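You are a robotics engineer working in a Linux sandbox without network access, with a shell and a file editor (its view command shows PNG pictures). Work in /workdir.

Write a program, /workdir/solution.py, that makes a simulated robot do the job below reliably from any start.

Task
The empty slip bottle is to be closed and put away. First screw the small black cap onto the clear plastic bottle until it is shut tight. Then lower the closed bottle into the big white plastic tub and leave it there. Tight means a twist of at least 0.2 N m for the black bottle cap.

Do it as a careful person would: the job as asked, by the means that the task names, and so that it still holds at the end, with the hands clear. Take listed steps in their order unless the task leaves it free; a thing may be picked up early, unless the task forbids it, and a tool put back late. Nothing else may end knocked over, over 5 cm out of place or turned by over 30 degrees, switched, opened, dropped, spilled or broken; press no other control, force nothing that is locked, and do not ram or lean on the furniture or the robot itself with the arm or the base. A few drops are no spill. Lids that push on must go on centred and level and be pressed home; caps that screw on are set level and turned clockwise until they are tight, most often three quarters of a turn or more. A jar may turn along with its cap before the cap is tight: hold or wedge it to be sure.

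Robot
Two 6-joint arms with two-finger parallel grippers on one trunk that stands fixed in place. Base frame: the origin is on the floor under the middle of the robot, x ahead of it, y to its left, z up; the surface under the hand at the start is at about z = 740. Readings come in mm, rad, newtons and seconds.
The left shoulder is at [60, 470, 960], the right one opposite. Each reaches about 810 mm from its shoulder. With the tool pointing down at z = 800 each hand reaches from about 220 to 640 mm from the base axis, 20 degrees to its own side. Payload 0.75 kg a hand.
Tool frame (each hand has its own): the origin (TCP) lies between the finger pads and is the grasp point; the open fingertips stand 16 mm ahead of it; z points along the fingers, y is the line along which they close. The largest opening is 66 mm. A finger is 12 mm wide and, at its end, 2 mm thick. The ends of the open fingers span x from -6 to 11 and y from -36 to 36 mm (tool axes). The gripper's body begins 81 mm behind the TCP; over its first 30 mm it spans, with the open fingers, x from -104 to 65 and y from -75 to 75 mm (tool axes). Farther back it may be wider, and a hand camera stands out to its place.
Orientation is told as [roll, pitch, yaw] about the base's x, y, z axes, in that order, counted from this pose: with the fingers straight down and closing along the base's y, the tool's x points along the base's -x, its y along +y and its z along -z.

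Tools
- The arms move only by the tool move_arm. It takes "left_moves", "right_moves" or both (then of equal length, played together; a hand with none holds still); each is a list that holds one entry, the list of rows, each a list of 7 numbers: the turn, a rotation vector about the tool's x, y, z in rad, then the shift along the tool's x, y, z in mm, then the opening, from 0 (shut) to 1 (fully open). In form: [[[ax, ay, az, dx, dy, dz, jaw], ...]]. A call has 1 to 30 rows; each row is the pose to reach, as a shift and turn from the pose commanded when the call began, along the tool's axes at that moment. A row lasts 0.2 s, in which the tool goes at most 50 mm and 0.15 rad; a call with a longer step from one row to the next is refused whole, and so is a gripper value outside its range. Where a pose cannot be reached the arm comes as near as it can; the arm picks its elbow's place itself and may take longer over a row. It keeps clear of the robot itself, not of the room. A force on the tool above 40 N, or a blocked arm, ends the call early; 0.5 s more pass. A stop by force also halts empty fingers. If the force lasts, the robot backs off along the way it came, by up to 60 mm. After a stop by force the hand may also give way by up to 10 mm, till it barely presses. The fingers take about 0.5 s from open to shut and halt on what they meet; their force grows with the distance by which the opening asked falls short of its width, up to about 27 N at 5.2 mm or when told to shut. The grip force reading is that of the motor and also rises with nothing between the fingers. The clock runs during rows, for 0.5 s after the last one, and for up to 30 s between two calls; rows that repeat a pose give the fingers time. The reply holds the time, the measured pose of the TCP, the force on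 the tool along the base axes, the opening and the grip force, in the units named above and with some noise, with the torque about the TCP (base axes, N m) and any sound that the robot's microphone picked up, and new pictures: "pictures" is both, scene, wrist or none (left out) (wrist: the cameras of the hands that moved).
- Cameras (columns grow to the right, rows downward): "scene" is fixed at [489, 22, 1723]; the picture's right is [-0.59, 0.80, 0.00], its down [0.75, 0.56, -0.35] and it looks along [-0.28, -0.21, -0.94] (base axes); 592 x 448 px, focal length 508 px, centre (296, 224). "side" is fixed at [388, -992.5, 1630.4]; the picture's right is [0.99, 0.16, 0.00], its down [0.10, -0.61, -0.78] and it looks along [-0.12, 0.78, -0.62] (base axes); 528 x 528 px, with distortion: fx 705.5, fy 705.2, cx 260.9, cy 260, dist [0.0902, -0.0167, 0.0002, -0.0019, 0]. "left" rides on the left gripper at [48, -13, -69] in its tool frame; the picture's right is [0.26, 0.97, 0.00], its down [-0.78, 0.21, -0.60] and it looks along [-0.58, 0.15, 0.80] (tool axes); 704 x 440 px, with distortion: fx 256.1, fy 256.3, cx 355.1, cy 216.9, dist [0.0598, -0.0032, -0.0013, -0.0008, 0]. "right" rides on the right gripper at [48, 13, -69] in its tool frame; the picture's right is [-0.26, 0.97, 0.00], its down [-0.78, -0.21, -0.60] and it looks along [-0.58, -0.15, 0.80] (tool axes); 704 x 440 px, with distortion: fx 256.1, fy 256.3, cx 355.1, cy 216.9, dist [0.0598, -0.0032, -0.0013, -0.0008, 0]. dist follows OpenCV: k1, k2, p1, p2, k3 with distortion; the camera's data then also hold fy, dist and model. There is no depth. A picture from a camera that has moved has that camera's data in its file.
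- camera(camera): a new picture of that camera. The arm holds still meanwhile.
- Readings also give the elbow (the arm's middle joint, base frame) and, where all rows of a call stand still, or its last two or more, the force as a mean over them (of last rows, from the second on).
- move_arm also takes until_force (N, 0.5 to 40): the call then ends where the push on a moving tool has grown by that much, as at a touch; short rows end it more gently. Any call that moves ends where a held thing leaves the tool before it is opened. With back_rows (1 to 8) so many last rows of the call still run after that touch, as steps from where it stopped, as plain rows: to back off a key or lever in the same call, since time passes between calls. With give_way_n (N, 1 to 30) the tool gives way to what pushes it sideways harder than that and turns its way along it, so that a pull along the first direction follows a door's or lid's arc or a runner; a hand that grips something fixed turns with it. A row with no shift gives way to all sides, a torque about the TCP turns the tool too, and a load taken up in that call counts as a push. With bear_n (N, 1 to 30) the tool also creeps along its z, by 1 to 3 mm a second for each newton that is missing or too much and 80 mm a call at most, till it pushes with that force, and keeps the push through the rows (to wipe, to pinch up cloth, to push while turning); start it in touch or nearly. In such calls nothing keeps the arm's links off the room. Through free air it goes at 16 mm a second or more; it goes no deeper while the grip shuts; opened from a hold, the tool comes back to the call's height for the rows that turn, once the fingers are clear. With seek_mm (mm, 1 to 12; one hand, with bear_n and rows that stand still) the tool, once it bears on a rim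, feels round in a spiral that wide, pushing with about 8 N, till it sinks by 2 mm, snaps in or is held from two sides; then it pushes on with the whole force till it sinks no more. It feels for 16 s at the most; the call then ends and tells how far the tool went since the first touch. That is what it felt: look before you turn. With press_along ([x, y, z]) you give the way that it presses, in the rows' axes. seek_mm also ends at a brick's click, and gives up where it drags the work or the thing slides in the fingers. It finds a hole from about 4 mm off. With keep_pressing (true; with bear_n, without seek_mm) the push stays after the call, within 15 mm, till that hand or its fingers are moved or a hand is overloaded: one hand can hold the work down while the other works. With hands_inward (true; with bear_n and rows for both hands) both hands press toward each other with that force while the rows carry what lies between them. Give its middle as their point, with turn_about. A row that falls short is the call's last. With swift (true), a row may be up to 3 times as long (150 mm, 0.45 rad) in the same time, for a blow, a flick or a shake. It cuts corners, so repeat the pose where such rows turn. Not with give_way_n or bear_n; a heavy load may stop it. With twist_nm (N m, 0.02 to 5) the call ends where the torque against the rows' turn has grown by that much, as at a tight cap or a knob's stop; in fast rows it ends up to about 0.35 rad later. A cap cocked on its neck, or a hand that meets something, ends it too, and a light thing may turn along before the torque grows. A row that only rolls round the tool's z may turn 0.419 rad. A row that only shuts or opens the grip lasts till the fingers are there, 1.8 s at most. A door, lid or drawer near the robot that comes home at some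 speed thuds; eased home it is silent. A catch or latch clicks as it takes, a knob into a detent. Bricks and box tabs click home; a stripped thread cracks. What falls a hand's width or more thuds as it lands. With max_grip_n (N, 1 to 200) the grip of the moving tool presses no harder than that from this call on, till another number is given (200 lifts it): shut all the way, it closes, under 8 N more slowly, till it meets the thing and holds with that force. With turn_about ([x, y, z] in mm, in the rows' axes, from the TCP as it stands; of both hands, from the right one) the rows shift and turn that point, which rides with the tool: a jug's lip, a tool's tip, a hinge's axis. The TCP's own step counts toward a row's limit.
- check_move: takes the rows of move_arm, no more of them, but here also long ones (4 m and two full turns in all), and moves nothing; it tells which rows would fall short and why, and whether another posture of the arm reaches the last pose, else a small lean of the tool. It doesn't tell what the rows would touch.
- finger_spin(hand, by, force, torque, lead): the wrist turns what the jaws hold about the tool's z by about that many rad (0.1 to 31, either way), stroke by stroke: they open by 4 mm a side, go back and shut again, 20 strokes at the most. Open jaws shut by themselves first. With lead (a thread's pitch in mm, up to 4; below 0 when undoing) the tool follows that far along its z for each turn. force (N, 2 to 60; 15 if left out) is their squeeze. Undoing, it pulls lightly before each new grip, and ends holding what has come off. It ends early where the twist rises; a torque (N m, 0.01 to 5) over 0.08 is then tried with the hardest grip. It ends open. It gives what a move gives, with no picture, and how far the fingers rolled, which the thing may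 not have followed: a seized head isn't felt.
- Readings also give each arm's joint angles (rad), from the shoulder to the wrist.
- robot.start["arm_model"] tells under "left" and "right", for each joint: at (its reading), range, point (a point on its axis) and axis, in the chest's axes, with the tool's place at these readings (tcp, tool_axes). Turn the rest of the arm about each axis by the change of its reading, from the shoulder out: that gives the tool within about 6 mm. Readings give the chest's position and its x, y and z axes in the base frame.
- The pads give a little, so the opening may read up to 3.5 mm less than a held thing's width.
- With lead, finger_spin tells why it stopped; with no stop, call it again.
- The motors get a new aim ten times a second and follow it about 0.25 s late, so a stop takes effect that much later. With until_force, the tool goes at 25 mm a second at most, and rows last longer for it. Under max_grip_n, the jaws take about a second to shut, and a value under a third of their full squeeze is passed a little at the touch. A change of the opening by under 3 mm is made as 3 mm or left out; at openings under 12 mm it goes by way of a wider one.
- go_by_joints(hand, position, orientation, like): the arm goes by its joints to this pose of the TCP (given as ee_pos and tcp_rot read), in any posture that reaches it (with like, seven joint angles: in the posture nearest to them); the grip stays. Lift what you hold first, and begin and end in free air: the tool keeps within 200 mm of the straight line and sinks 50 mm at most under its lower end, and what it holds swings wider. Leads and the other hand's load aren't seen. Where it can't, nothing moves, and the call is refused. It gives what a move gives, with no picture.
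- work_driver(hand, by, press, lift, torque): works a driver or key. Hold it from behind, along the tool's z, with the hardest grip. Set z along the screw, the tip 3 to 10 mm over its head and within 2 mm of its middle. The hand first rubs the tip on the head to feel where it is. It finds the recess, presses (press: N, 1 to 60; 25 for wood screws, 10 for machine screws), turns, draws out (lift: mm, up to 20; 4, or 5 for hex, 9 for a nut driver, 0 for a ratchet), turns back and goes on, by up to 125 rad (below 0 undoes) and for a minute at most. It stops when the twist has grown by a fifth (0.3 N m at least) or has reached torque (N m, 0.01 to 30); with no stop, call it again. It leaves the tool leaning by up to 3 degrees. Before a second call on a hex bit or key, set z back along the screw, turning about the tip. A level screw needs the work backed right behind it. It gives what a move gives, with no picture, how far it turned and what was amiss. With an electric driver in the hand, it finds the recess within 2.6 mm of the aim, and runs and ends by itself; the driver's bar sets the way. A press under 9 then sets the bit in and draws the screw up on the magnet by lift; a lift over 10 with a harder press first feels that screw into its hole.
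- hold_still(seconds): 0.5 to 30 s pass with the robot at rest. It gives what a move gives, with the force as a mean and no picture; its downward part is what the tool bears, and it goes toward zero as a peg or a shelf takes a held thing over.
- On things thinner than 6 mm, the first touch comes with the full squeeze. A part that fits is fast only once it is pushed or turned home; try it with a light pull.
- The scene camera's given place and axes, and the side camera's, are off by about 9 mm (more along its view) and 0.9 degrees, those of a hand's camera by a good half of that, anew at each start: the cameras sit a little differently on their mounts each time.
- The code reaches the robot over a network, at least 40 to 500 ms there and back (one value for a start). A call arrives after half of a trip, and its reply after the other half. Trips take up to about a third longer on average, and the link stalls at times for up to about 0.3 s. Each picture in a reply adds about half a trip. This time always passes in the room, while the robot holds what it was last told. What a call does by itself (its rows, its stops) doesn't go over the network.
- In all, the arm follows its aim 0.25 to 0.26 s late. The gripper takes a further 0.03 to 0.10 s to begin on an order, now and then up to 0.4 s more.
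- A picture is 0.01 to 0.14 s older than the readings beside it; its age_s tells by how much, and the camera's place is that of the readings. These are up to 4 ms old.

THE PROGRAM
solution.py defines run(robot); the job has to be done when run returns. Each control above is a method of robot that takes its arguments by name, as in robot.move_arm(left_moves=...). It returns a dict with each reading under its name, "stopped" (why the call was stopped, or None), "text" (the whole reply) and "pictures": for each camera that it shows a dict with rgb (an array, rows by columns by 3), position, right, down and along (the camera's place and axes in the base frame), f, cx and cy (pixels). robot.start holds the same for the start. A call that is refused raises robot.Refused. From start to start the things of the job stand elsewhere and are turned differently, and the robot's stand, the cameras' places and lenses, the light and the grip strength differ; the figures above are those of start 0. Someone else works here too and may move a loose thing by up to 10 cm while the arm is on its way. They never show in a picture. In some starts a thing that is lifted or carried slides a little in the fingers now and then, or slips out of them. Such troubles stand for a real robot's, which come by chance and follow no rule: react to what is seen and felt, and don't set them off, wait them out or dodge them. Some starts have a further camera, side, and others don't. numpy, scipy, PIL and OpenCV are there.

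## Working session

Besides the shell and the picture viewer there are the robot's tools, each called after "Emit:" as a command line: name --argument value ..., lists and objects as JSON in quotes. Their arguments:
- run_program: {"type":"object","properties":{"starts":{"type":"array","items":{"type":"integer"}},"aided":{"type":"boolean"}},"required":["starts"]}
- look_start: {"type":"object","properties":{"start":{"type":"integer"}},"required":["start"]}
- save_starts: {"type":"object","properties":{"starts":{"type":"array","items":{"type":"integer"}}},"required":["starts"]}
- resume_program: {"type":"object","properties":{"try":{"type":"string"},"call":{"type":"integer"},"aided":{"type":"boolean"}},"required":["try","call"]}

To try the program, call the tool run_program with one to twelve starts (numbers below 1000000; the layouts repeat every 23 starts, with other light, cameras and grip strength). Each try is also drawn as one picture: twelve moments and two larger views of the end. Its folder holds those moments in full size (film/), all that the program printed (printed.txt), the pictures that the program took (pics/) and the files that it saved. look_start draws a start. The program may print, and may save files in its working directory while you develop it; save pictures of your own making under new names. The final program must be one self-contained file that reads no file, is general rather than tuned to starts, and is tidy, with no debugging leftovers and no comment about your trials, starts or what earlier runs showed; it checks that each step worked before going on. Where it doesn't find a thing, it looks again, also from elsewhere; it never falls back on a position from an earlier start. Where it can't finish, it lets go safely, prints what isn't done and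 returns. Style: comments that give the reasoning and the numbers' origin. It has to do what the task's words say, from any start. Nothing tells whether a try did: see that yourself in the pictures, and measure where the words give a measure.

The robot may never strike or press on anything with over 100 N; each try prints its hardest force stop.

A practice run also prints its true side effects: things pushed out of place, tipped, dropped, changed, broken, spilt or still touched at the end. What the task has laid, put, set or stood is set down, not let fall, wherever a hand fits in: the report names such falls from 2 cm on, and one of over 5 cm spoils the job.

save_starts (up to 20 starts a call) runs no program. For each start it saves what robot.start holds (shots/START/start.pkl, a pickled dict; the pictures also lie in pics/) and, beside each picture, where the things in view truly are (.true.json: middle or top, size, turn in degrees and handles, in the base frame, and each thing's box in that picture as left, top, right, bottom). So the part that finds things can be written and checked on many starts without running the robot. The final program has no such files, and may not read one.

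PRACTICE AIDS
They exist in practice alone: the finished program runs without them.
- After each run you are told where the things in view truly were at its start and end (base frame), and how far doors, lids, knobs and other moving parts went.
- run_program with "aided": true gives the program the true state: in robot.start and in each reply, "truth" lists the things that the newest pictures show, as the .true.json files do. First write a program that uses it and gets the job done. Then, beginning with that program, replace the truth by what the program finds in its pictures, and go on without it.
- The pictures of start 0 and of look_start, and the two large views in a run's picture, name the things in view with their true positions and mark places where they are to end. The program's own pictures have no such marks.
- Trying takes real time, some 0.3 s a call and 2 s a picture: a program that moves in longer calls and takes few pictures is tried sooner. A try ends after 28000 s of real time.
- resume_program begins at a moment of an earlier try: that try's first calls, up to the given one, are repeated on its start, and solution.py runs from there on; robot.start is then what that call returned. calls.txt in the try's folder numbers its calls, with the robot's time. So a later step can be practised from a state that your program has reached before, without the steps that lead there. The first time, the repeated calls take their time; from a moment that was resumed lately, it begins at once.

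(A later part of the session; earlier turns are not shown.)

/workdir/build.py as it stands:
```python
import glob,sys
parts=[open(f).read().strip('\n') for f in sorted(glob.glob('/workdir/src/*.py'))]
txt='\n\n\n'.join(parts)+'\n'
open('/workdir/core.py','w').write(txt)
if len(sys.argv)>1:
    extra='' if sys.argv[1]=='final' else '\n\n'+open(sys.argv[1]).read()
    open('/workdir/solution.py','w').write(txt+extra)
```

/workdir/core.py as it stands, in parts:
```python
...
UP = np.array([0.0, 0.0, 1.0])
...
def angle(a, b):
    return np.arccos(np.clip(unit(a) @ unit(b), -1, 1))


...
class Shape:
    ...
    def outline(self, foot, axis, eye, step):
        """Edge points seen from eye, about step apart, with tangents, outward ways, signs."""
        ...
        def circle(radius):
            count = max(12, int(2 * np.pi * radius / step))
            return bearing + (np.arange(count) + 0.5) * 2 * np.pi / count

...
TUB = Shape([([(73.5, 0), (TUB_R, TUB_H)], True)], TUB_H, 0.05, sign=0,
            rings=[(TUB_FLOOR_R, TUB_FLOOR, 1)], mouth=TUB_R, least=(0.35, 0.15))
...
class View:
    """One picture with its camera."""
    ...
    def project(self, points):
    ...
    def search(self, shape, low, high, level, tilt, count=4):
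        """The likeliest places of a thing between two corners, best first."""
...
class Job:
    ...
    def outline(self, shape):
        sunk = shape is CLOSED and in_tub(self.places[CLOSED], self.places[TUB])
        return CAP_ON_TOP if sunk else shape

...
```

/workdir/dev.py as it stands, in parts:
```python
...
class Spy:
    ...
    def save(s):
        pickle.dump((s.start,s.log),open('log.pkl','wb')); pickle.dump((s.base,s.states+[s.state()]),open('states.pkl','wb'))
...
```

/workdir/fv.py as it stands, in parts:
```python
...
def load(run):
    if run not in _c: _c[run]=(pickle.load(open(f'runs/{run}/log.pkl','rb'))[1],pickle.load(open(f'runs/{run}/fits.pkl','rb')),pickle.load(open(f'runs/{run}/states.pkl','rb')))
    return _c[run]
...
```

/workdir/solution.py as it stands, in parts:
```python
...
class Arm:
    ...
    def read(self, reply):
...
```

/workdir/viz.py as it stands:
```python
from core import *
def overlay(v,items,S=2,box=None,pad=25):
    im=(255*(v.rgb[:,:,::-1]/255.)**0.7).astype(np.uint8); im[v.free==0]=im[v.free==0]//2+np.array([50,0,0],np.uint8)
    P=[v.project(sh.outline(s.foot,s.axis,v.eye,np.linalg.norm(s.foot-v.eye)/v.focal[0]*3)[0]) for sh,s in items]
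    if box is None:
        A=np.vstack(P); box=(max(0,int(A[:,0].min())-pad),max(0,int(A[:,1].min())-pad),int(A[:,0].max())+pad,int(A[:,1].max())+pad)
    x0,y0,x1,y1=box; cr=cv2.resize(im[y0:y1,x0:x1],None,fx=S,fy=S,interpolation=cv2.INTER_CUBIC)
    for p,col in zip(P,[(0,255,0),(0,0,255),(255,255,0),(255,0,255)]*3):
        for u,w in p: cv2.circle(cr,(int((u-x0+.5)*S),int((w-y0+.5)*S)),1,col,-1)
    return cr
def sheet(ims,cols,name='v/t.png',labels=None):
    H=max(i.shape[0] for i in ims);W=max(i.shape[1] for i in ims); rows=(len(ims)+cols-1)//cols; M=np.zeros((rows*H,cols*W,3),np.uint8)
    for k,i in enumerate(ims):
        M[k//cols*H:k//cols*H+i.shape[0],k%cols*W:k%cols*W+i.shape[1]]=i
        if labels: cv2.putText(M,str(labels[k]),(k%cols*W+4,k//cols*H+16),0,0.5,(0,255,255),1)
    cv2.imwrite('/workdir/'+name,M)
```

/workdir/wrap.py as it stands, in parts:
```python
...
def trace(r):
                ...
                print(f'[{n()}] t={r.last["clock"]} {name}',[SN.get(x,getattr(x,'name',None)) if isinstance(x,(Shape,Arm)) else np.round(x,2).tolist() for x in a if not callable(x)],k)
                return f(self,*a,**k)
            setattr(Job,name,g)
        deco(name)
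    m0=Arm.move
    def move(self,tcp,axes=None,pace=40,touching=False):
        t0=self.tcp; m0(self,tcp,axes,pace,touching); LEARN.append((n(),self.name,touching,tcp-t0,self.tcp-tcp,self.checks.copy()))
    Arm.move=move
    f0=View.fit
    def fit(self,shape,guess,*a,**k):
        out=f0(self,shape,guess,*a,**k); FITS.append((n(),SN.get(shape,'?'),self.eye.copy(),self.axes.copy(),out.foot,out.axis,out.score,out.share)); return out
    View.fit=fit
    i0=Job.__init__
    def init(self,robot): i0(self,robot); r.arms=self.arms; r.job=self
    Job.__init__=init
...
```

View /workdir/runs/028_start200/film.png

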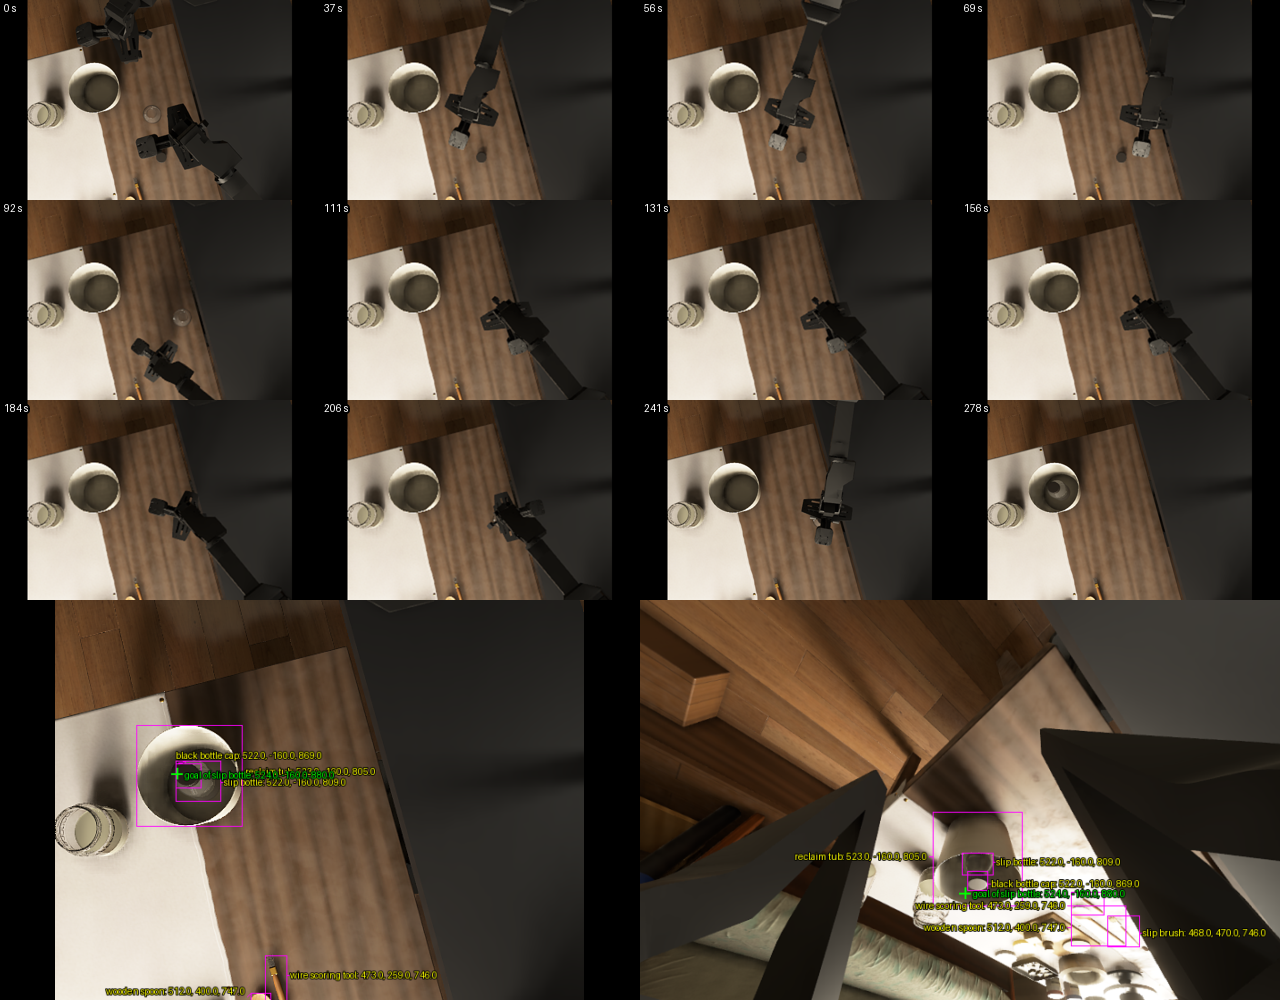

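Emit:
run_program --starts '[201,202,203,204,205,206,207,208,209,210,211,212]'

```text
start 201: the program ran to its end; ended at 215 s after 111 calls; force stops 0; side effects: none; picture: runs/029_start201/film.png
truly, at the start (base frame, mm): slip bottle middle [425.0, -44.0, 804.0], turned 15.0 degrees; reclaim tub middle [485.0, -288.0, 805.0], turned 98.0 degrees; black bottle cap middle [310.0, 90.0, 747.0], turned -90.0 degrees; wire scoring tool middle [423.0, 209.0, 746.0], turned -86.0 degrees
truly, at the end (base frame, mm): slip bottle middle [480.0, -289.0, 809.0], turned -54.0 degrees; reclaim tub middle [486.0, -288.0, 805.0], turned 98.0 degrees; black bottle cap middle [479.0, -289.0, 869.0], turned -38.0 degrees; slip brush middle [418.0, 420.0, 746.0], turned -93.0 degrees; wooden spoon middle [462.0, 350.0, 747.0], turned -89.0 degrees; wire scoring tool middle [423.0, 209.0, 746.0], turned -86.0 degrees; black engobe brush middle [418.0, 650.0, 746.0], turned -88.0 degrees
The cap is tight: it has had a twist of 0.29 N m.
The closed bottle stands in the tub.

start 202: the program ran to its end; ended at 206 s after 99 calls; force stops 0; side effects: none; picture: runs/029_start202/film.png
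truly, at the start (base frame, mm): slip bottle middle [304.0, 11.0, 804.0], turned 85.0 degrees; reclaim tub middle [320.0, -218.0, 805.0], turned -88.0 degrees; black bottle cap middle [360.0, 140.0, 747.0], turned -90.0 degrees; wire scoring tool middle [473.0, 259.0, 746.0], turned -86.0 degrees
truly, at the end (base frame, mm): slip bottle middle [317.0, -220.0, 808.0], turned 18.0 degrees; reclaim tub middle [320.0, -218.0, 805.0], turned -88.0 degrees; black bottle cap middle [317.0, -220.0, 869.0], turned -39.0 degrees; slip brush middle [468.0, 470.0, 746.0], turned -93.0 degrees; wire scoring tool middle [473.0, 259.0, 746.0], turned -86.0 degrees; wooden spoon middle [512.0, 400.0, 747.0], turned -89.0 degrees
The cap is tight: it has had a twist of 0.28 N m.
The closed bottle stands in the tub.

start 203: the program ran to its end; ended at 219 s after 116 calls; force stops 0; side effects: none; picture: runs/029_start203/film.png
truly, at the start (base frame, mm): slip bottle middle [494.0, 100.0, 804.0], turned -122.0 degrees; reclaim tub middle [303.0, -110.0, 805.0], turned 137.0 degrees; black bottle cap middle [360.0, 190.0, 747.0], turned -90.0 degrees; wire scoring tool middle [473.0, 309.0, 746.0], turned -86.0 degrees
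truly, at the end (base frame, mm): slip bottle middle [301.0, -116.0, 808.0], turned 105.0 degrees; reclaim tub middle [303.0, -110.0, 805.0], turned 137.0 degrees; black bottle cap middle [301.0, -116.0, 869.0], turned -98.0 degrees; slip brush middle [468.0, 520.0, 746.0], turned -93.0 degrees; wire scoring tool middle [473.0, 309.0, 746.0], turned -86.0 degrees; wooden spoon middle [512.0, 450.0, 747.0], turned -89.0 degrees
The cap is tight: it has had a twist of 0.28 N m.
The closed bottle stands in the tub.

start 204: the program ran to its end; ended at 197 s after 105 calls; force stops 1, the hardest at 40 N; side effects: none; picture: runs/029_start204/film.png
truly, at the start (base frame, mm): slip bottle middle [321.0, 29.0, 804.0], turned -65.0 degrees; reclaim tub middle [370.0, -149.0, 805.0], turned -22.0 degrees; black bottle cap middle [360.0, 140.0, 747.0], turned -90.0 degrees; wire scoring tool middle [473.0, 259.0, 746.0], turned -86.0 degrees
truly, at the end (base frame, mm): slip bottle middle [371.0, -148.0, 808.0], turned 164.0 degrees; reclaim tub middle [370.0, -149.0, 805.0], turned -22.0 degrees; black bottle cap middle [371.0, -148.0, 869.0], turned -49.0 degrees; slip brush middle [468.0, 470.0, 746.0], turned -93.0 degrees; wire scoring tool middle [473.0, 259.0, 746.0], turned -86.0 degrees; wooden spoon middle [512.0, 400.0, 747.0], turned -89.0 degrees
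The cap is tight: it has had a twist of 0.26 N m.
The closed bottle stands in the tub.

start 205: the program ran to its end; ended at 339 s after 173 calls; force stops 0; side effects: none; picture: runs/029_start205/film.png
truly, at the start (base frame, mm): slip bottle middle [440.0, 135.0, 804.0], turned 100.0 degrees; reclaim tub middle [448.0, -145.0, 805.0], turned -115.0 degrees; black bottle cap middle [310.0, 190.0, 747.0], turned -90.0 degrees; wire scoring tool middle [423.0, 309.0, 746.0], turned -86.0 degrees; wooden spoon middle [462.0, 450.0, 747.0], turned -89.0 degrees; large clay slab middle [578.0, 355.0, 756.0], turned -85.0 degrees; slip brush middle [418.0, 520.0, 746.0], turned -93.0 degrees; small clay block middle [661.0, 362.0, 761.0], turned -98.0 degrees
truly, at the end (base frame, mm): slip bottle middle [444.0, -145.0, 809.0], turned 40.0 degrees; reclaim tub middle [448.0, -145.0, 805.0], turned -115.0 degrees; wire scoring tool middle [423.0, 309.0, 746.0], turned -86.0 degrees; slip brush middle [418.0, 520.0, 746.0], turned -93.0 degrees; wooden spoon middle [462.0, 450.0, 747.0], turned -89.0 degrees; black bottle cap middle [444.0, -145.0, 869.0], turned 64.0 degrees
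The cap is tight: it has had a twist of 0.29 N m.
Setback: the tub is not where it was seen before
The closed bottle stands in the tub.

start 206: the program ran to its end; ended at 186 s after 98 calls; force stops 0; side effects: none; picture: runs/029_start206/film.png
truly, at the start (base frame, mm): slip bottle middle [265.0, 40.0, 804.0], turned 145.0 degrees; reclaim tub middle [444.0, -191.0, 805.0], turned -166.0 degrees; black bottle cap middle [360.0, 140.0, 747.0], turned -90.0 degrees; wire scoring tool middle [473.0, 259.0, 746.0], turned -86.0 degrees
truly, at the end (base frame, mm): slip bottle middle [444.0, -189.0, 808.0], turned 65.0 degrees; reclaim tub middle [444.0, -191.0, 805.0], turned -166.0 degrees; black bottle cap middle [444.0, -189.0, 869.0], turned -14.0 degrees; slip brush middle [468.0, 470.0, 746.0], turned -93.0 degrees; wire scoring tool middle [473.0, 259.0, 746.0], turned -86.0 degrees; wooden spoon middle [512.0, 400.0, 747.0], turned -89.0 degrees
The cap is tight: it has had a twist of 0.32 N m.
The closed bottle stands in the tub.

start 207: the program ran to its end; ended at 349 s after 174 calls; force stops 2, the hardest at 40 N; side effects: none; picture: runs/029_start207/film.png
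truly, at the start (base frame, mm): slip bottle middle [438.0, 55.0, 804.0], turned 14.0 degrees; reclaim tub middle [302.0, -250.0, 805.0], turned -82.0 degrees; black bottle cap middle [360.0, 140.0, 747.0], turned -90.0 degrees; wire scoring tool middle [473.0, 259.0, 746.0], turned -86.0 degrees
truly, at the end (base frame, mm): slip bottle middle [304.0, -249.0, 808.0], turned 139.0 degrees; reclaim tub middle [302.0, -250.0, 805.0], turned -82.0 degrees; black bottle cap middle [304.0, -249.0, 869.0], turned -159.0 degrees; slip brush middle [468.0, 470.0, 746.0], turned -93.0 degrees; wire scoring tool middle [473.0, 259.0, 746.0], turned -86.0 degrees; wooden spoon middle [512.0, 400.0, 747.0], turned -89.0 degrees
Setback: the bottle is not where it was seen before
The cap is tight: it has had a twist of 0.28 N m.
The closed bottle stands in the tub.

start 208: the program ran to its end; ended at 213 s after 122 calls; force stops 0; side effects: none; picture: runs/029_start208/film.png
truly, at the start (base frame, mm): slip bottle middle [284.0, 92.0, 804.0], turned 25.0 degrees; reclaim tub middle [326.0, -181.0, 805.0], turned -173.0 degrees; black bottle cap middle [360.0, 140.0, 747.0], turned -90.0 degrees; wire scoring tool middle [473.0, 259.0, 746.0], turned -86.0 degrees; wooden spoon middle [512.0, 400.0, 747.0], turned -89.0 degrees
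truly, at the end (base frame, mm): slip bottle middle [326.0, -178.0, 808.0], turned -79.0 degrees; reclaim tub middle [326.0, -181.0, 805.0], turned -173.0 degrees; black bottle cap middle [326.0, -178.0, 869.0], turned -45.0 degrees; slip brush middle [468.0, 470.0, 746.0], turned -93.0 degrees; wire scoring tool middle [473.0, 259.0, 746.0], turned -86.0 degrees; wooden spoon middle [512.0, 400.0, 747.0], turned -89.0 degrees
The cap is tight: it has had a twist of 0.29 N m.
The closed bottle stands in the tub.

start 209: the program ran to its end; ended at 252 s after 147 calls; force stops 0; side effects: none; picture: runs/029_start209/film.png
truly, at the start (base frame, mm): slip bottle middle [494.0, 180.0, 804.0], turned -21.0 degrees; reclaim tub middle [394.0, -125.0, 805.0], turned 177.0 degrees; black bottle cap middle [360.0, 190.0, 747.0], turned -90.0 degrees; wire scoring tool middle [473.0, 309.0, 746.0], turned -86.0 degrees
truly, at the end (base frame, mm): slip bottle middle [396.0, -128.0, 808.0], turned 94.0 degrees; reclaim tub middle [394.0, -125.0, 805.0], turned 177.0 degrees; black bottle cap middle [396.0, -128.0, 869.0], turned -136.0 degrees; slip brush middle [468.0, 520.0, 746.0], turned -93.0 degrees; wire scoring tool middle [473.0, 309.0, 746.0], turned -86.0 degrees; wooden spoon middle [512.0, 450.0, 747.0], turned -89.0 degrees
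The cap is tight: it has had a twist of 0.28 N m.
The closed bottle stands in the tub.

start 210: the program ran to its end; ended at 278 s after 148 calls; force stops 0; side effects: none; picture: runs/029_start210/film.png
truly, at the start (base frame, mm): slip bottle middle [443.0, -17.0, 804.0], turned -27.0 degrees; reclaim tub middle [407.0, -242.0, 805.0], turned 6.0 degrees; black bottle cap middle [360.0, 140.0, 747.0], turned -90.0 degrees; wire scoring tool middle [473.0, 259.0, 746.0], turned -86.0 degrees
truly, at the end (base frame, mm): slip bottle middle [404.0, -242.0, 808.0], turned 101.0 degrees; reclaim tub middle [407.0, -242.0, 805.0], turned 7.0 degrees; black bottle cap middle [404.0, -242.0, 869.0], turned -148.0 degrees; slip brush middle [468.0, 470.0, 746.0], turned -93.0 degrees; wooden spoon middle [512.0, 400.0, 747.0], turned -89.0 degrees; wire scoring tool middle [473.0, 259.0, 746.0], turned -86.0 degrees
Setback: the bottle is not where it was seen before
The cap is tight: it has had a twist of 0.28 N m.
The closed bottle stands in the tub.

start 211: the program ran to its end; ended at 195 s after 111 calls; force stops 1, the hardest at 40 N; side effects: none; picture: runs/029_start211/film.png
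truly, at the start (base frame, mm): slip bottle middle [384.0, 29.0, 804.0], turned -80.0 degrees; reclaim tub middle [405.0, -182.0, 805.0], turned 145.0 degrees; black bottle cap middle [360.0, 140.0, 747.0], turned -90.0 degrees; wire scoring tool middle [473.0, 259.0, 746.0], turned -86.0 degrees
truly, at the end (base frame, mm): slip bottle middle [398.0, -184.0, 808.0], turned 149.0 degrees; reclaim tub middle [405.0, -182.0, 805.0], turned 145.0 degrees; black bottle cap middle [398.0, -184.0, 869.0], turned -167.0 degrees; slip brush middle [468.0, 470.0, 746.0], turned -93.0 degrees; wire scoring tool middle [473.0, 259.0, 746.0], turned -86.0 degrees; wooden spoon middle [512.0, 400.0, 747.0], turned -89.0 degrees
The cap is tight: it has had a twist of 0.27 N m.
The closed bottle stands in the tub.

start 212: the program ran to its end; ended at 313 s after 141 calls; force stops 2, the hardest at 40 N; side effects: none; picture: runs/029_start212/film.png
truly, at the start (base frame, mm): slip bottle middle [258.0, -48.0, 804.0], turned 23.0 degrees; reclaim tub middle [291.0, -311.0, 805.0], turned 14.0 degrees; slip brush middle [418.0, 420.0, 746.0], turned -93.0 degrees; wooden spoon middle [462.0, 350.0, 747.0], turned -89.0 degrees; black engobe brush middle [418.0, 650.0, 746.0], turned -88.0 degrees; clay lid middle [582.0, 405.0, 756.0], turned -90.0 degrees; wire scoring tool middle [423.0, 209.0, 746.0], turned -86.0 degrees; plywood work board middle [612.0, 335.0, 744.0], turned -88.0 degrees; plaster dish middle [662.0, 565.0, 765.0], turned -90.0 degrees; large clay slab middle [578.0, 255.0, 756.0], turned -85.0 degrees; clay knob middle [658.0, 350.0, 762.0], turned -90.0 degrees; clay beaker middle [595.0, 775.0, 842.0], turned -90.0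 degrees
truly, at the end (base frame, mm): slip bottle middle [293.0, -313.0, 808.0], turned -54.0 degrees; reclaim tub middle [291.0, -311.0, 805.0], turned 14.0 degrees; black bottle cap middle [293.0, -313.0, 869.0], turned -7.0 degrees; slip brush middle [418.0, 420.0, 746.0], turned -93.0 degrees; wooden spoon middle [462.0, 350.0, 747.0], turned -89.0 degrees; wire scoring tool middle [423.0, 209.0, 746.0], turned -86.0 degrees; black engobe brush middle [418.0, 650.0, 746.0], turned -88.0 degrees
Setback: the bottle is not where it was seen before
The cap is tight: it has had a twist of 0.24 N m.
The closed bottle stands in the tub.
```

```bash
cd /workdir && ls runs/029_start205 runs/029_start205/film | head -30 && python3 - <<'E'
from PIL import Image, ImageDraw
import glob
tiles=[]
for s in range(201,213):
    f=sorted(glob.glob(f'runs/029_start{s}/film/*'))
    last=[x for x in f if x.endswith('.png') or x.endswith('.jpg')]
    tiles.append((s,last))
print(tiles[0][1])
E
sed -n 1,200p runs/029_start205/calls.txt | cut -c1-130 | sed -n 95,135p
```

```text
runs/029_start205:
calls.txt
film
film.png
pics
printed.txt
solution.py

runs/029_start205/film:
00_0s.png
01_35s.png
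02_59s.png
03_76s.png
04_99s.png
05_118s.png
06_151s.png
07_178s.png
08_216s.png
09_252s.png
10_304s.png
11_339s.png
['runs/029_start201/film/00_0s.png', 'runs/029_start201/film/01_33s.png', 'runs/029_start201/film/02_50s.png', 'runs/029_start201/film/03_64s.png', 'runs/029_start201/film/04_85s.png', 'runs/029_start201/film/05_96s.png', 'runs/029_start201/film/06_114s.png', 'runs/029_start201/film/07_128s.png', 'runs/029_start201/film/08_152s.png', 'runs/029_start201/film/09_173s.png', 'runs/029_start201/film/10_202s.png', 'runs/029_start201/film/11_215s.png']
95 171.8 s move_arm
96 173.7 s move_arm
97 174.6 s move_arm
98 176.7 s move_arm
99 177.5 s move_arm
100 179.1 s move_arm
101 180.9 s move_arm
102 181.8 s move_arm
103 182.2 s camera
104 182.3 s camera
105 183.3 s move_arm
106 184.2 s move_arm
107 197.0 s move_arm
108 200.0 s move_arm
109 200.8 s move_arm
110 201.4 s camera
111 201.6 s camera
112 202.5 s move_arm
113 203.4 s move_arm
114 216.2 s move_arm
115 219.4 s move_arm
116 221.5 s move_arm
117 223.1 s move_arm
118 224.3 s move_arm
119 226.4 s move_arm
120 229.6 s move_arm
121 233.5 s move_arm
122 233.6 s camera
123 233.8 s camera
124 234.7 s move_arm
125 235.7 s move_arm
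126 252.0 s move_arm
127 254.9 s move_arm
128 255.7 s move_arm
129 258.1 s move_arm
130 258.9 s move_arm
131 261.3 s move_arm
132 262.1 s move_arm
133 263.5 s move_arm
134 265.4 s move_arm
135 266.2 s move_arm
```

```bash
cd /workdir && python3 - <<'E'
from PIL import Image, ImageDraw
import glob
W,H=330,250
sheet=Image.new('RGB',(4*W,3*H))
for i,s in enumerate(range(201,213)):
    im=Image.open(f'runs/029_start{s}/film.png').convert('RGB')
    f=sorted(glob.glob(f'runs/029_start{s}/film/*.png'))[-1]
    im=Image.open(f).convert('RGB'); 
    im=im.resize((W,H))
    ImageDraw.Draw(im).text((4,4),str(s),fill='yellow')
    sheet.paste(im,((i%4)*W,(i//4)*H))
sheet.save('v/ends029.png')
E
ls runs/029_start205/pics | tr '\n' ' '; echo; cat ms.py
```

```text
000_left.json 000_left.png 000_right.json 000_right.png 000_scene.json 000_scene.png 000_side.json 000_side.png 003_scene.json 003_scene.png 004_side.json 004_side.png 005_left.json 005_left.png 006_right.json 006_right.png 013_left.json 013_left.png 015_left.json 015_left.png 018_left.json 018_left.png 021_left.json 021_left.png 024_left.json 024_left.png 030_left.json 030_left.png 033_left.json 033_left.png 035_left.json 035_left.png 038_left.json 038_left.png 040_left.json 040_left.png 043_left.json 043_left.png 045_left.json 045_left.png 068_left.json 068_left.png 070_left.json 070_left.png 073_left.json 073_left.png 088_left.json 088_left.png 092_left.json 092_left.png 094_left.json 094_left.png 096_left.json 096_left.png 100_left.json 100_left.png 102_left.json 102_left.png 108_left.json 108_left.png 112_right.json 112_right.png 114_right.json 114_right.png 117_right.json 117_right.png 119_right.json 119_right.png 121_right.json 121_right.png 125_right.json 125_right.png 126_scene.json 126_scene.png 127_side.json 127_side.png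 128_left.json 128_left.png 129_right.json 129_right.png 133_right.json 133_right.png 134_scene.json 134_scene.png 135_side.json 135_side.png 136_left.json 136_left.png 137_right.json 137_right.png 148_scene.json 148_scene.png 149_side.json 149_side.png 150_left.json 150_left.png 151_right.json 151_right.png 155_left.json 155_left.png 157_left.json 157_left.png 159_left.json 159_left.png 163_left.json 163_left.png 165_left.json 165_left.png 170_left.json 170_left.png 174_right.json 174_right.png 176_right.json 176_right.png 178_right.json 178_right.png 180_right.json 180_right.png 183_right.json 183_right.png 186_right.json 186_right.png 187_scene.json 187_scene.png 188_side.json 188_side.png 189_left.json 189_left.png 190_right.json 190_right.png 193_right.json 193_right.png 196_right.json 196_right.png 198_right.json 198_right.png 203_right.json 203_right.png 
"""ms.py RUN pic... : sheet of raw pictures"""
import sys,cv2,glob,numpy as np
from viz import sheet
ims=[];L=[];S=.66
for a in sys.argv[1:]:
    if 'start' in a: run=a; continue
    if a[0]=='z': S=float(a[1:]); continue
    for f in sorted(glob.glob(f'runs/{run}/pics/{int(a):03d}_*.png')):
        im=(255*(cv2.imread(f)/255.)**.75).astype(np.uint8); ims.append(cv2.resize(im,None,fx=S,fy=S,interpolation=cv2.INTER_AREA)); L.append(run[4:]+' '+f.split('/')[-1][:-4])
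sheet(ims,max(1,1420//max(i.shape[1] for i in ims)),labels=L)
```

View /workdir/v/ends029.png

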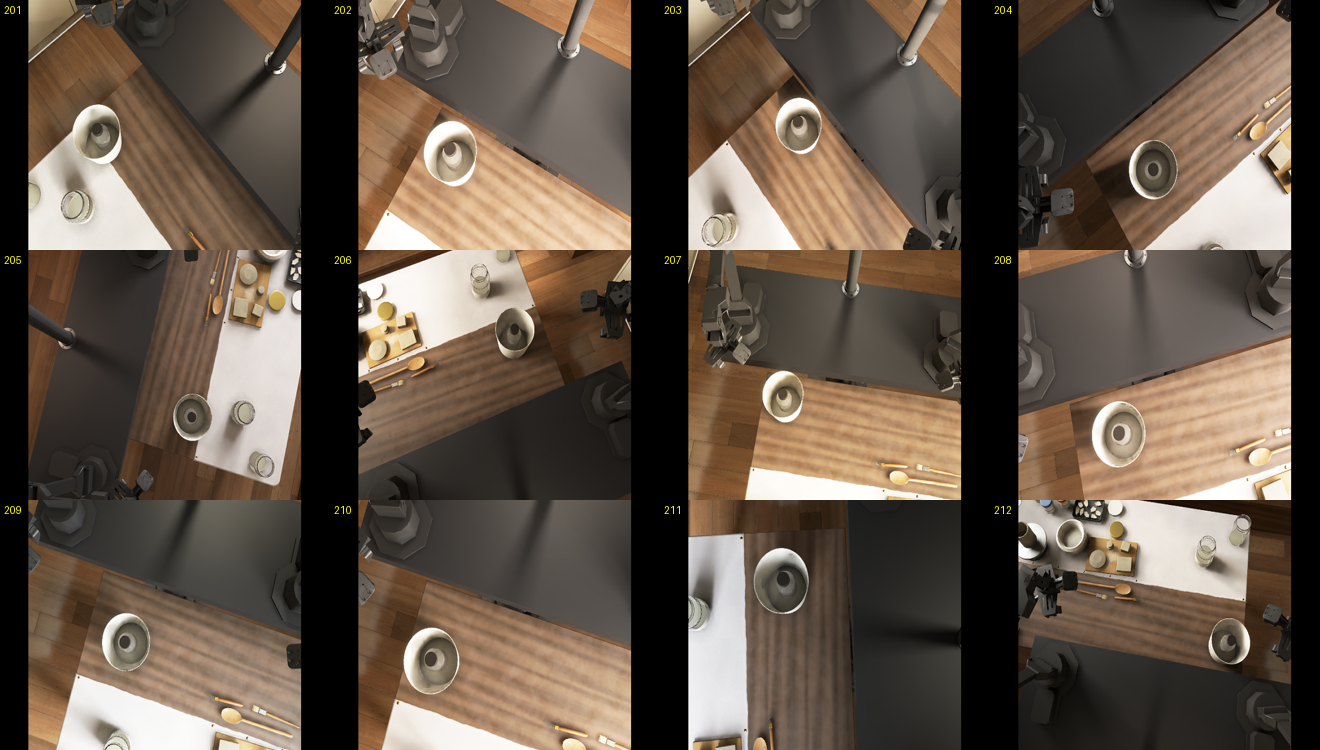

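```bash
cd /workdir && OMP_NUM_THREADS=1 python3 ms.py 029_start205 125 129 133 137 193 196 && for s in 207 210 212; do echo $s; ls runs/029_start$s/pics | grep png | tr '\n' ' ' | sed 's/.png//g' | cut -c1-700; echo; done
```

```text
207
000_left 000_right 000_scene 000_side 003_scene 004_side 005_left 006_right 012_left 016_scene 017_side 018_left 019_right 023_left 026_left 028_left 032_left 035_left 041_left 044_left 046_left 049_left 052_left 055_left 061_left 063_left 066_left 069_left 071_left 073_left 076_left 080_left 085_left 087_left 089_left 092_left 114_left 116_left 118_left 136_left 141_left 143_left 145_left 168_left 173_right 175_right 178_right 180_right 182_right 185_right 186_scene 187_side 188_left 189_right 192_right 195_right 197_right 202_right 

210
000_left 000_right 000_scene 000_side 003_scene 004_side 005_left 006_right 012_right 014_right 020_scene 021_side 022_left 023_right 027_left 030_left 032_left 036_left 039_left 045_left 048_left 050_left 053_left 055_left 059_left 064_left 066_left 069_left 071_left 074_left 076_left 078_left 100_left 103_left 105_left 138_left 143_right 145_right 148_right 150_right 152_right 156_right 157_scene 158_side 159_left 160_right 163_right 166_right 168_right 174_right 

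212
000_left 000_right 000_scene 000_side 004_scene 005_side 006_left 007_right 013_right 015_right 021_scene 022_side 023_left 024_right 028_right 031_right 033_right 037_right 040_right 046_right 050_left 053_left 055_left 058_left 061_left 067_left 069_left 072_left 074_left 095_left 098_left 100_left 108_left 112_left 114_left 116_left 119_left 121_left 137_left 143_right 145_right 147_right 151_right 152_scene 153_side 154_left 155_right 159_right 161_right 163_right 169_right 
```

View /workdir/v/t.png

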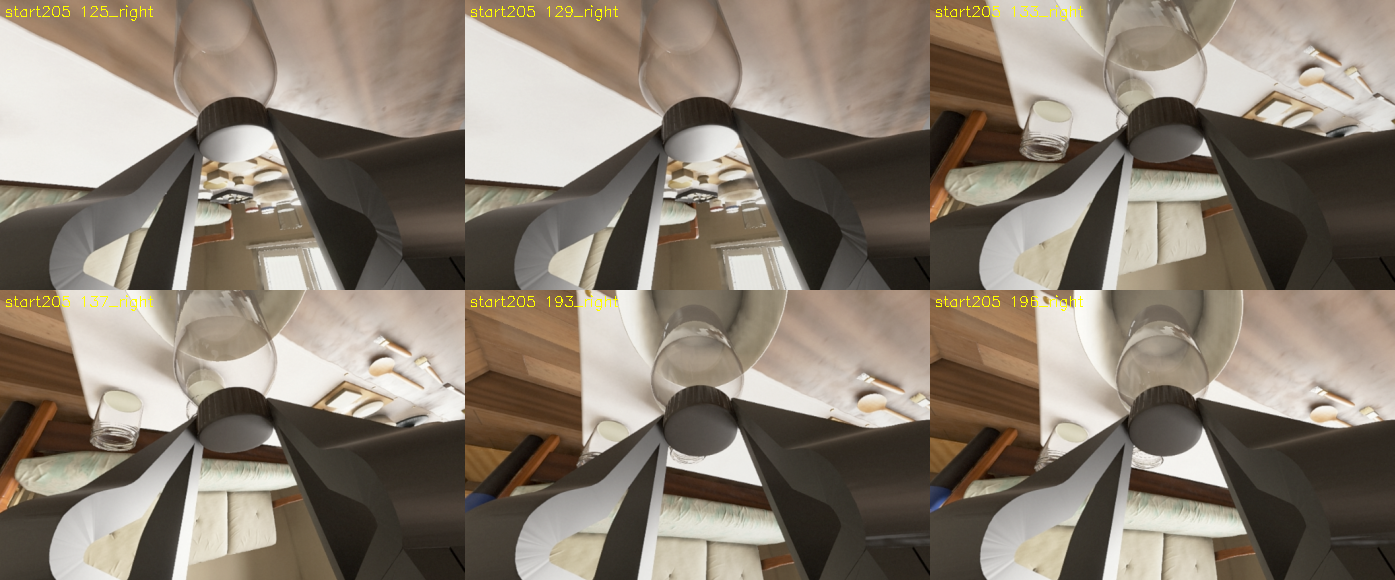

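```bash
cd /workdir && OMP_NUM_THREADS=1 python3 ms.py z0.75 029_start207 3 12 16 029_start210 3 14 20 029_start212 4 15 21 && python3 - <<'E'
import cv2,glob,numpy as np
rows=[]
for s,ps in ((207,(3,12,16)),(210,(3,14,20)),(212,(4,15,21))):
    r=[]
    for p in ps:
        f=glob.glob(f'/workdir/runs/029_start{s}/pics/{p:03d}_*.png')[0]
        im=(255*(cv2.imread(f)/255.)**.75).astype(np.uint8); im=cv2.resize(im,(int(im.shape[1]*330/im.shape[0]),330),interpolation=cv2.INTER_AREA)
        cv2.putText(im,f'{s} '+f.split('/')[-1][:-4],(4,16),0,.55,(0,255,255),1); r.append(im)
    rows.append(np.hstack(r))
w=max(r.shape[1] for r in rows)
cv2.imwrite('/workdir/v/t.png',np.vstack([np.pad(r,((0,0),(0,w-r.shape[1]),(0,0))) for r in rows]))
E
```

```text
(no output)
```

View /workdir/v/t.png

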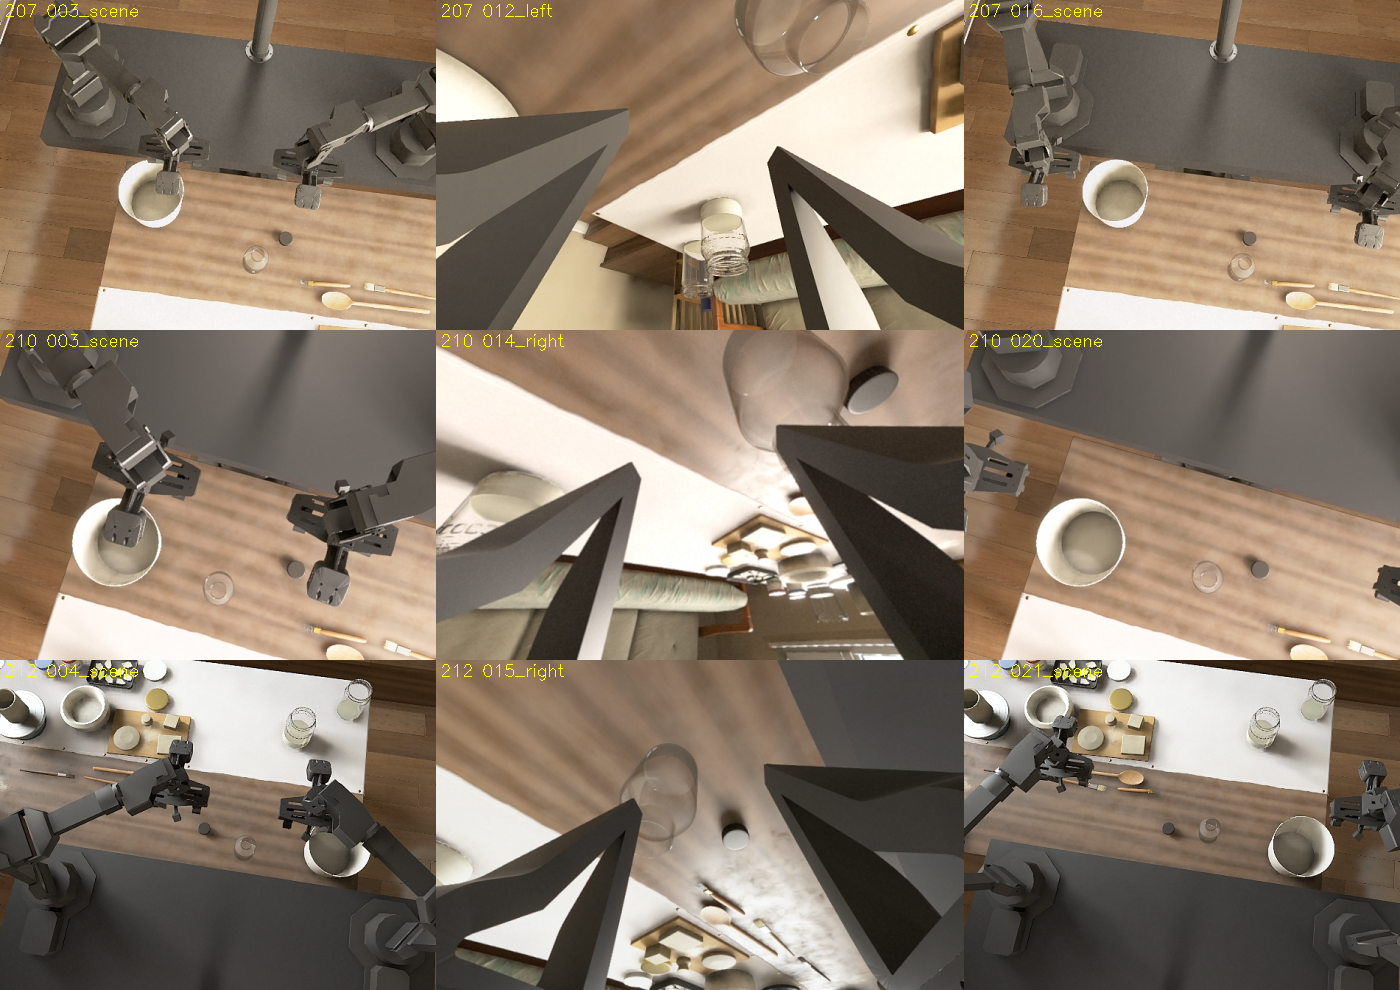

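```bash
cd /workdir && grep -aH "spot TUB" runs/02[2-7]_*/printed.txt runs/019_*/printed.txt runs/020_*/printed.txt 2>/dev/null | python3 -c "
import sys,re,collections
import numpy as np
rows=[]
for l in sys.stdin:
    m=re.search(r'tilt \[\s*(\S+)\s+(\S+?)\s*\] s([\d.]+)/([\d.]+)',l)
    if not m: print('MISS',l[:100]); continue
    rows.append((np.hypot(float(m[1]),float(m[2])),float(m[3]),float(m[4]),l.split('/')[1]))
by=collections.defaultdict(list)
for r in rows: by[int(round(r[0]/5))*5].append(r[1:3])
for k in sorted(by):
    a=np.array(by[k]); print(k,len(a),'score min/med',a[:,0].min(),np.median(a[:,0]),'share min/med',a[:,1].min(),np.median(a[:,1]))
"; cat runs/029_start205/pics/133_right.json | head -c 700; echo; sed -n 1,60p dev.py
```

```text
0 27 score min/med 0.54 0.63 share min/med 0.49 0.6
5 6 score min/med 0.52 0.555 share min/med 0.51 0.555
10 3 score min/med 0.47 0.47 share min/med 0.44 0.46
15 8 score min/med 0.45 0.54 share min/med 0.35 0.45
20 2 score min/med 0.62 0.63 share min/med 0.42 0.435
25 4 score min/med 0.64 0.65 share min/med 0.35 0.385
{"position": [399.2, -189.6, 1076.5], "right": [-0.4623, 0.8722, 0.1598], "down": [0.4997, 0.1073, 0.8596], "along": [0.7326, 0.4771, -0.4854], "f": 256.1, "cx": 355.1, "cy": 216.9, "fy": 256.3, "dist": [0.0598, -0.0032, -0.0013, -0.0008, 0], "model": "radial", "age_s": 0.132}
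import pickle, copy, numpy as np
np.set_printoptions(linewidth=200,suppress=True,precision=1)
KEEP=('command','leads','camera_shift','camera_twist','jaw')
class Spy:
    """logs every call"""
    def __init__(s,robot,verbose=True): s._r=robot; s.start=robot.start; s.Refused=robot.Refused; s.log=[]; s.truth={}; s.last=robot.start; s.verbose=verbose; s.see(robot.start); s.arms=[]; s.states=[]; s.base=0
    def see(s,rep):
        for t in rep.get('truth',[]): s.truth[t['name']]=t
    def T(s,n):
        for k,t in s.truth.items():
            if k.endswith(n): return np.array(t['centre'])
    def tt(s):
        return ' '.join(f"{k.split()[-1]}{t['centre']} y{t['yaw']:.0f} t{t['tilt']}" for k,t in s.truth.items() if k in('slip bottle','black bottle cap'))
    def state(s): return {a.name:{k:copy.deepcopy(getattr(a,k)) for k in KEEP} for a in s.arms}
    def restore(s,run,call):
        base,st=pickle.load(open(f'/workdir/runs/{run}/states.pkl','rb')); s.base=call
        for a in s.arms:
            for k,v in st[call-base][a.name].items(): setattr(a,k,v)
    def __getattr__(s,n):
        f=getattr(s._r,n)
        def g(**kw):
            s.states.append(s.state())
            rep=f(**kw); s.see(rep)
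            if 'clock' in rep: s.last=rep
            s.log.append((n,kw,dict(s.last,**rep)))
            if s.verbose and 'clock' in rep:
                h=kw.get('hand') or ('left' if 'left_moves' in kw else 'right')
                o={k:v for k,v in kw.items() if k not in('left_moves','right_moves','pictures','hand')}
                print(f" [{s.base+len(s.log)}] {rep['clock']} {h[0]} {rep[h+'_ee_pos']} F{rep[h+'_ft_force']} Tz{rep[h+'_torque'][2]} w{rep[h+'_gripper_width']} q7 {rep[h+'_joint angles'][6]} {o or ''} {(rep['stopped'] or '')[:90]} {rep.get('sound','')}"+(' '+rel(s) if s.verbose==2 else ''))
            return rep
        return g
    def save(s):
        pickle.dump((s.start,s.log),open('log.pkl','wb')); pickle.dump((s.base,s.states+[s.state()]),open('states.pkl','wb'))
def extra(rep):
    return [l for l in rep['text'].split('\n') if not any(l.startswith(p) for p in('left_','right_','chest','clock'))]
def rel(r):
    if 'slip bottle' not in r.truth or 'black bottle cap' not in r.truth: return ''
    b=r.truth['slip bottle']; c=r.truth['black bottle cap']
    return f"rel {(c['yaw']-b['yaw']+180)%360-180:.0f} bot {b['centre']} y{b['yaw']:.0f} t{b['tilt']} cap {c['centre']} t{c['tilt']}"
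def rep_(n,f,a): 
    UP=np.array([0,0,1.])
    print(n,f.foot,'tilt',np.degrees(np.cross(UP,f.axis))[:2],f'{f.score:.2f} {f.share:.2f}','in tool',a.axes.T@(f.foot-a.tcp),np.degrees(a.axes.T@np.cross(-a.axes[:,2],f.axis))[:2])
def jt(a):
    p,_,piv,h=a.forward(a.joints)
    return np.c_[np.cross(h,p-piv)/1000,h]@np.r_[a.force,a.torque]
```

```bash
cd /workdir && cat > t205.py <<'E'
import json,sys
from PIL import Image
from core import *
np.set_printoptions(precision=1,suppress=True)
ims=[]
for n in (133,137,193):
    p=json.load(open(f'runs/029_start205/pics/{n}_right.json')); p['rgb']=np.array(Image.open(f'runs/029_start205/pics/{n}_right.png').convert('RGB'))
    v=View(p); v.free[215:]=0
    place=np.array([448.,-145,739])
    found=v.search(TUB,place[:2]-60,place[:2]+60,739,0.02)
    im=p['rgb'][...,::-1].copy()
    print(n,'eye',v.eye,'along',v.axes[:,2]*100)
    for k,f in enumerate(found):
        print('  ',f.foot,np.degrees(angle(f.axis,UP)).round(1),round(f.score,2),round(f.share,2))
        if k<2:
            for q in v.project(TUB.outline(f.foot,f.axis,v.eye,6)[0]): cv2.circle(im,tuple(np.rint(q).astype(int)),1,[(0,0,255),(255,0,0)][k],-1)
    ims.append(im)
cv2.imwrite('v/t.png',np.vstack([np.hstack(ims[:2]),np.hstack([ims[2],0*ims[2]])]))
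E
OMP_NUM_THREADS=1 python3 t205.py
```

```text
133 eye [ 399.2 -189.6 1076.5] along [ 73.3  47.7 -48.5]
   [ 450.7 -138.2  740.6] 1.4 0.7 0.32
   [ 503.3 -127.6  745.2] 0.4 0.16 0.61
   [498.8 -96.8 734.1] 0.4 0.14 0.65
   [ 439.9 -116.3  740.5] 0.5 0.14 0.32
137 eye [ 399.  -190.  1076.5] along [ 73.3  47.7 -48.5]
   [ 450.7 -138.   740.6] 1.2 0.69 0.33
   [ 502.9 -127.3  745.2] 0.3 0.15 0.61
   [492.1 -98.  740.2] 0.9 0.13 0.63
   [ 501.4 -154.2  734.9] 0.2 0.14 0.52
193 eye [ 412.  -176.4 1094.3] along [ 64.2  34.1 -68.7]
   [ 454.4 -135.1  740.2] 3.1 0.54 0.55
   [ 493.1 -129.7  740.9] 0.6 0.14 0.73
   [ 479.4 -186.4  739.1] 1.0 0.14 0.57
   [ 503.7 -178.2  736.1] 0.5 0.12 0.68
```

View /workdir/v/t.png

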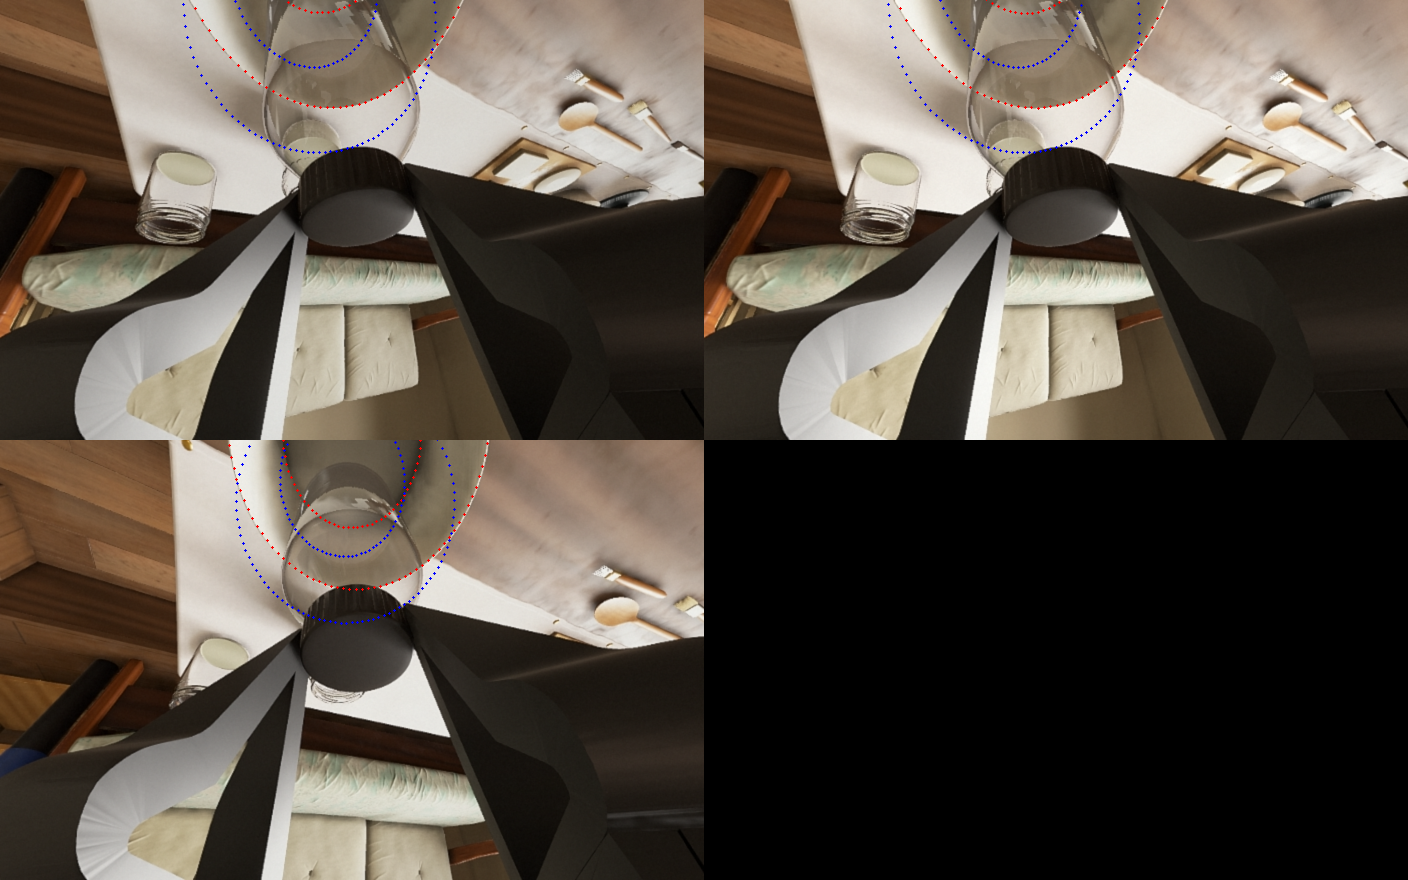

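```bash
cd /workdir && python3 - <<'E'
s=open('wrap.py').read()
if 'DBG TUB' not in s:
    s=s.replace("    f0=View.fit\n","""    s0=View.search
    def search(self,shape,low,high,level,tilt,count=4):
        out=s0(self,shape,low,high,level,tilt,count)
        if shape is TUB and high[0]-low[0]<200:
            print('   DBG TUB',low,high,level,'eye',self.eye,'along',100*self.axes[:,2],[(f.foot.round().tolist(),round(float(np.degrees(angle(f.axis,UP))),1),round(float(f.score),2),round(float(f.share),2)) for f in out])
            pickle.dump((self.__dict__,low,high,level,tilt),open(f'tubview{n()}.pkl','wb'))
        return out
    View.search=search
    f0=View.fit
""")
    open('wrap.py','w').write(s)
E
python3 build.py wrap.py && python3 -c "import ast;ast.parse(open('/workdir/solution.py').read())"
```

```text
(no output)
```

Emit:
run_program --starts '[205]' --aided true

```text
start 205: the program ran to its end; ended at 209 s after 112 calls; force stops 0; side effects: none; picture: runs/030_start205/film.png
truly, at the start (base frame, mm): slip bottle middle [440.0, 135.0, 804.0], turned 100.0 degrees; reclaim tub middle [448.0, -145.0, 805.0], turned -115.0 degrees; black bottle cap middle [310.0, 190.0, 747.0], turned -90.0 degrees; wire scoring tool middle [423.0, 309.0, 746.0], turned -86.0 degrees; wooden spoon middle [462.0, 450.0, 747.0], turned -89.0 degrees; large clay slab middle [578.0, 355.0, 756.0], turned -85.0 degrees; slip brush middle [418.0, 520.0, 746.0], turned -93.0 degrees; small clay block middle [661.0, 362.0, 761.0], turned -98.0 degrees
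truly, at the end (base frame, mm): slip bottle middle [454.0, -138.0, 809.0], turned 24.0 degrees; reclaim tub middle [448.0, -145.0, 805.0], turned -115.0 degrees; wire scoring tool middle [423.0, 309.0, 746.0], turned -86.0 degrees; slip brush middle [418.0, 520.0, 746.0], turned -93.0 degrees; wooden spoon middle [462.0, 450.0, 747.0], turned -89.0 degrees; black bottle cap middle [453.0, -138.0, 869.0], turned 43.0 degrees
```

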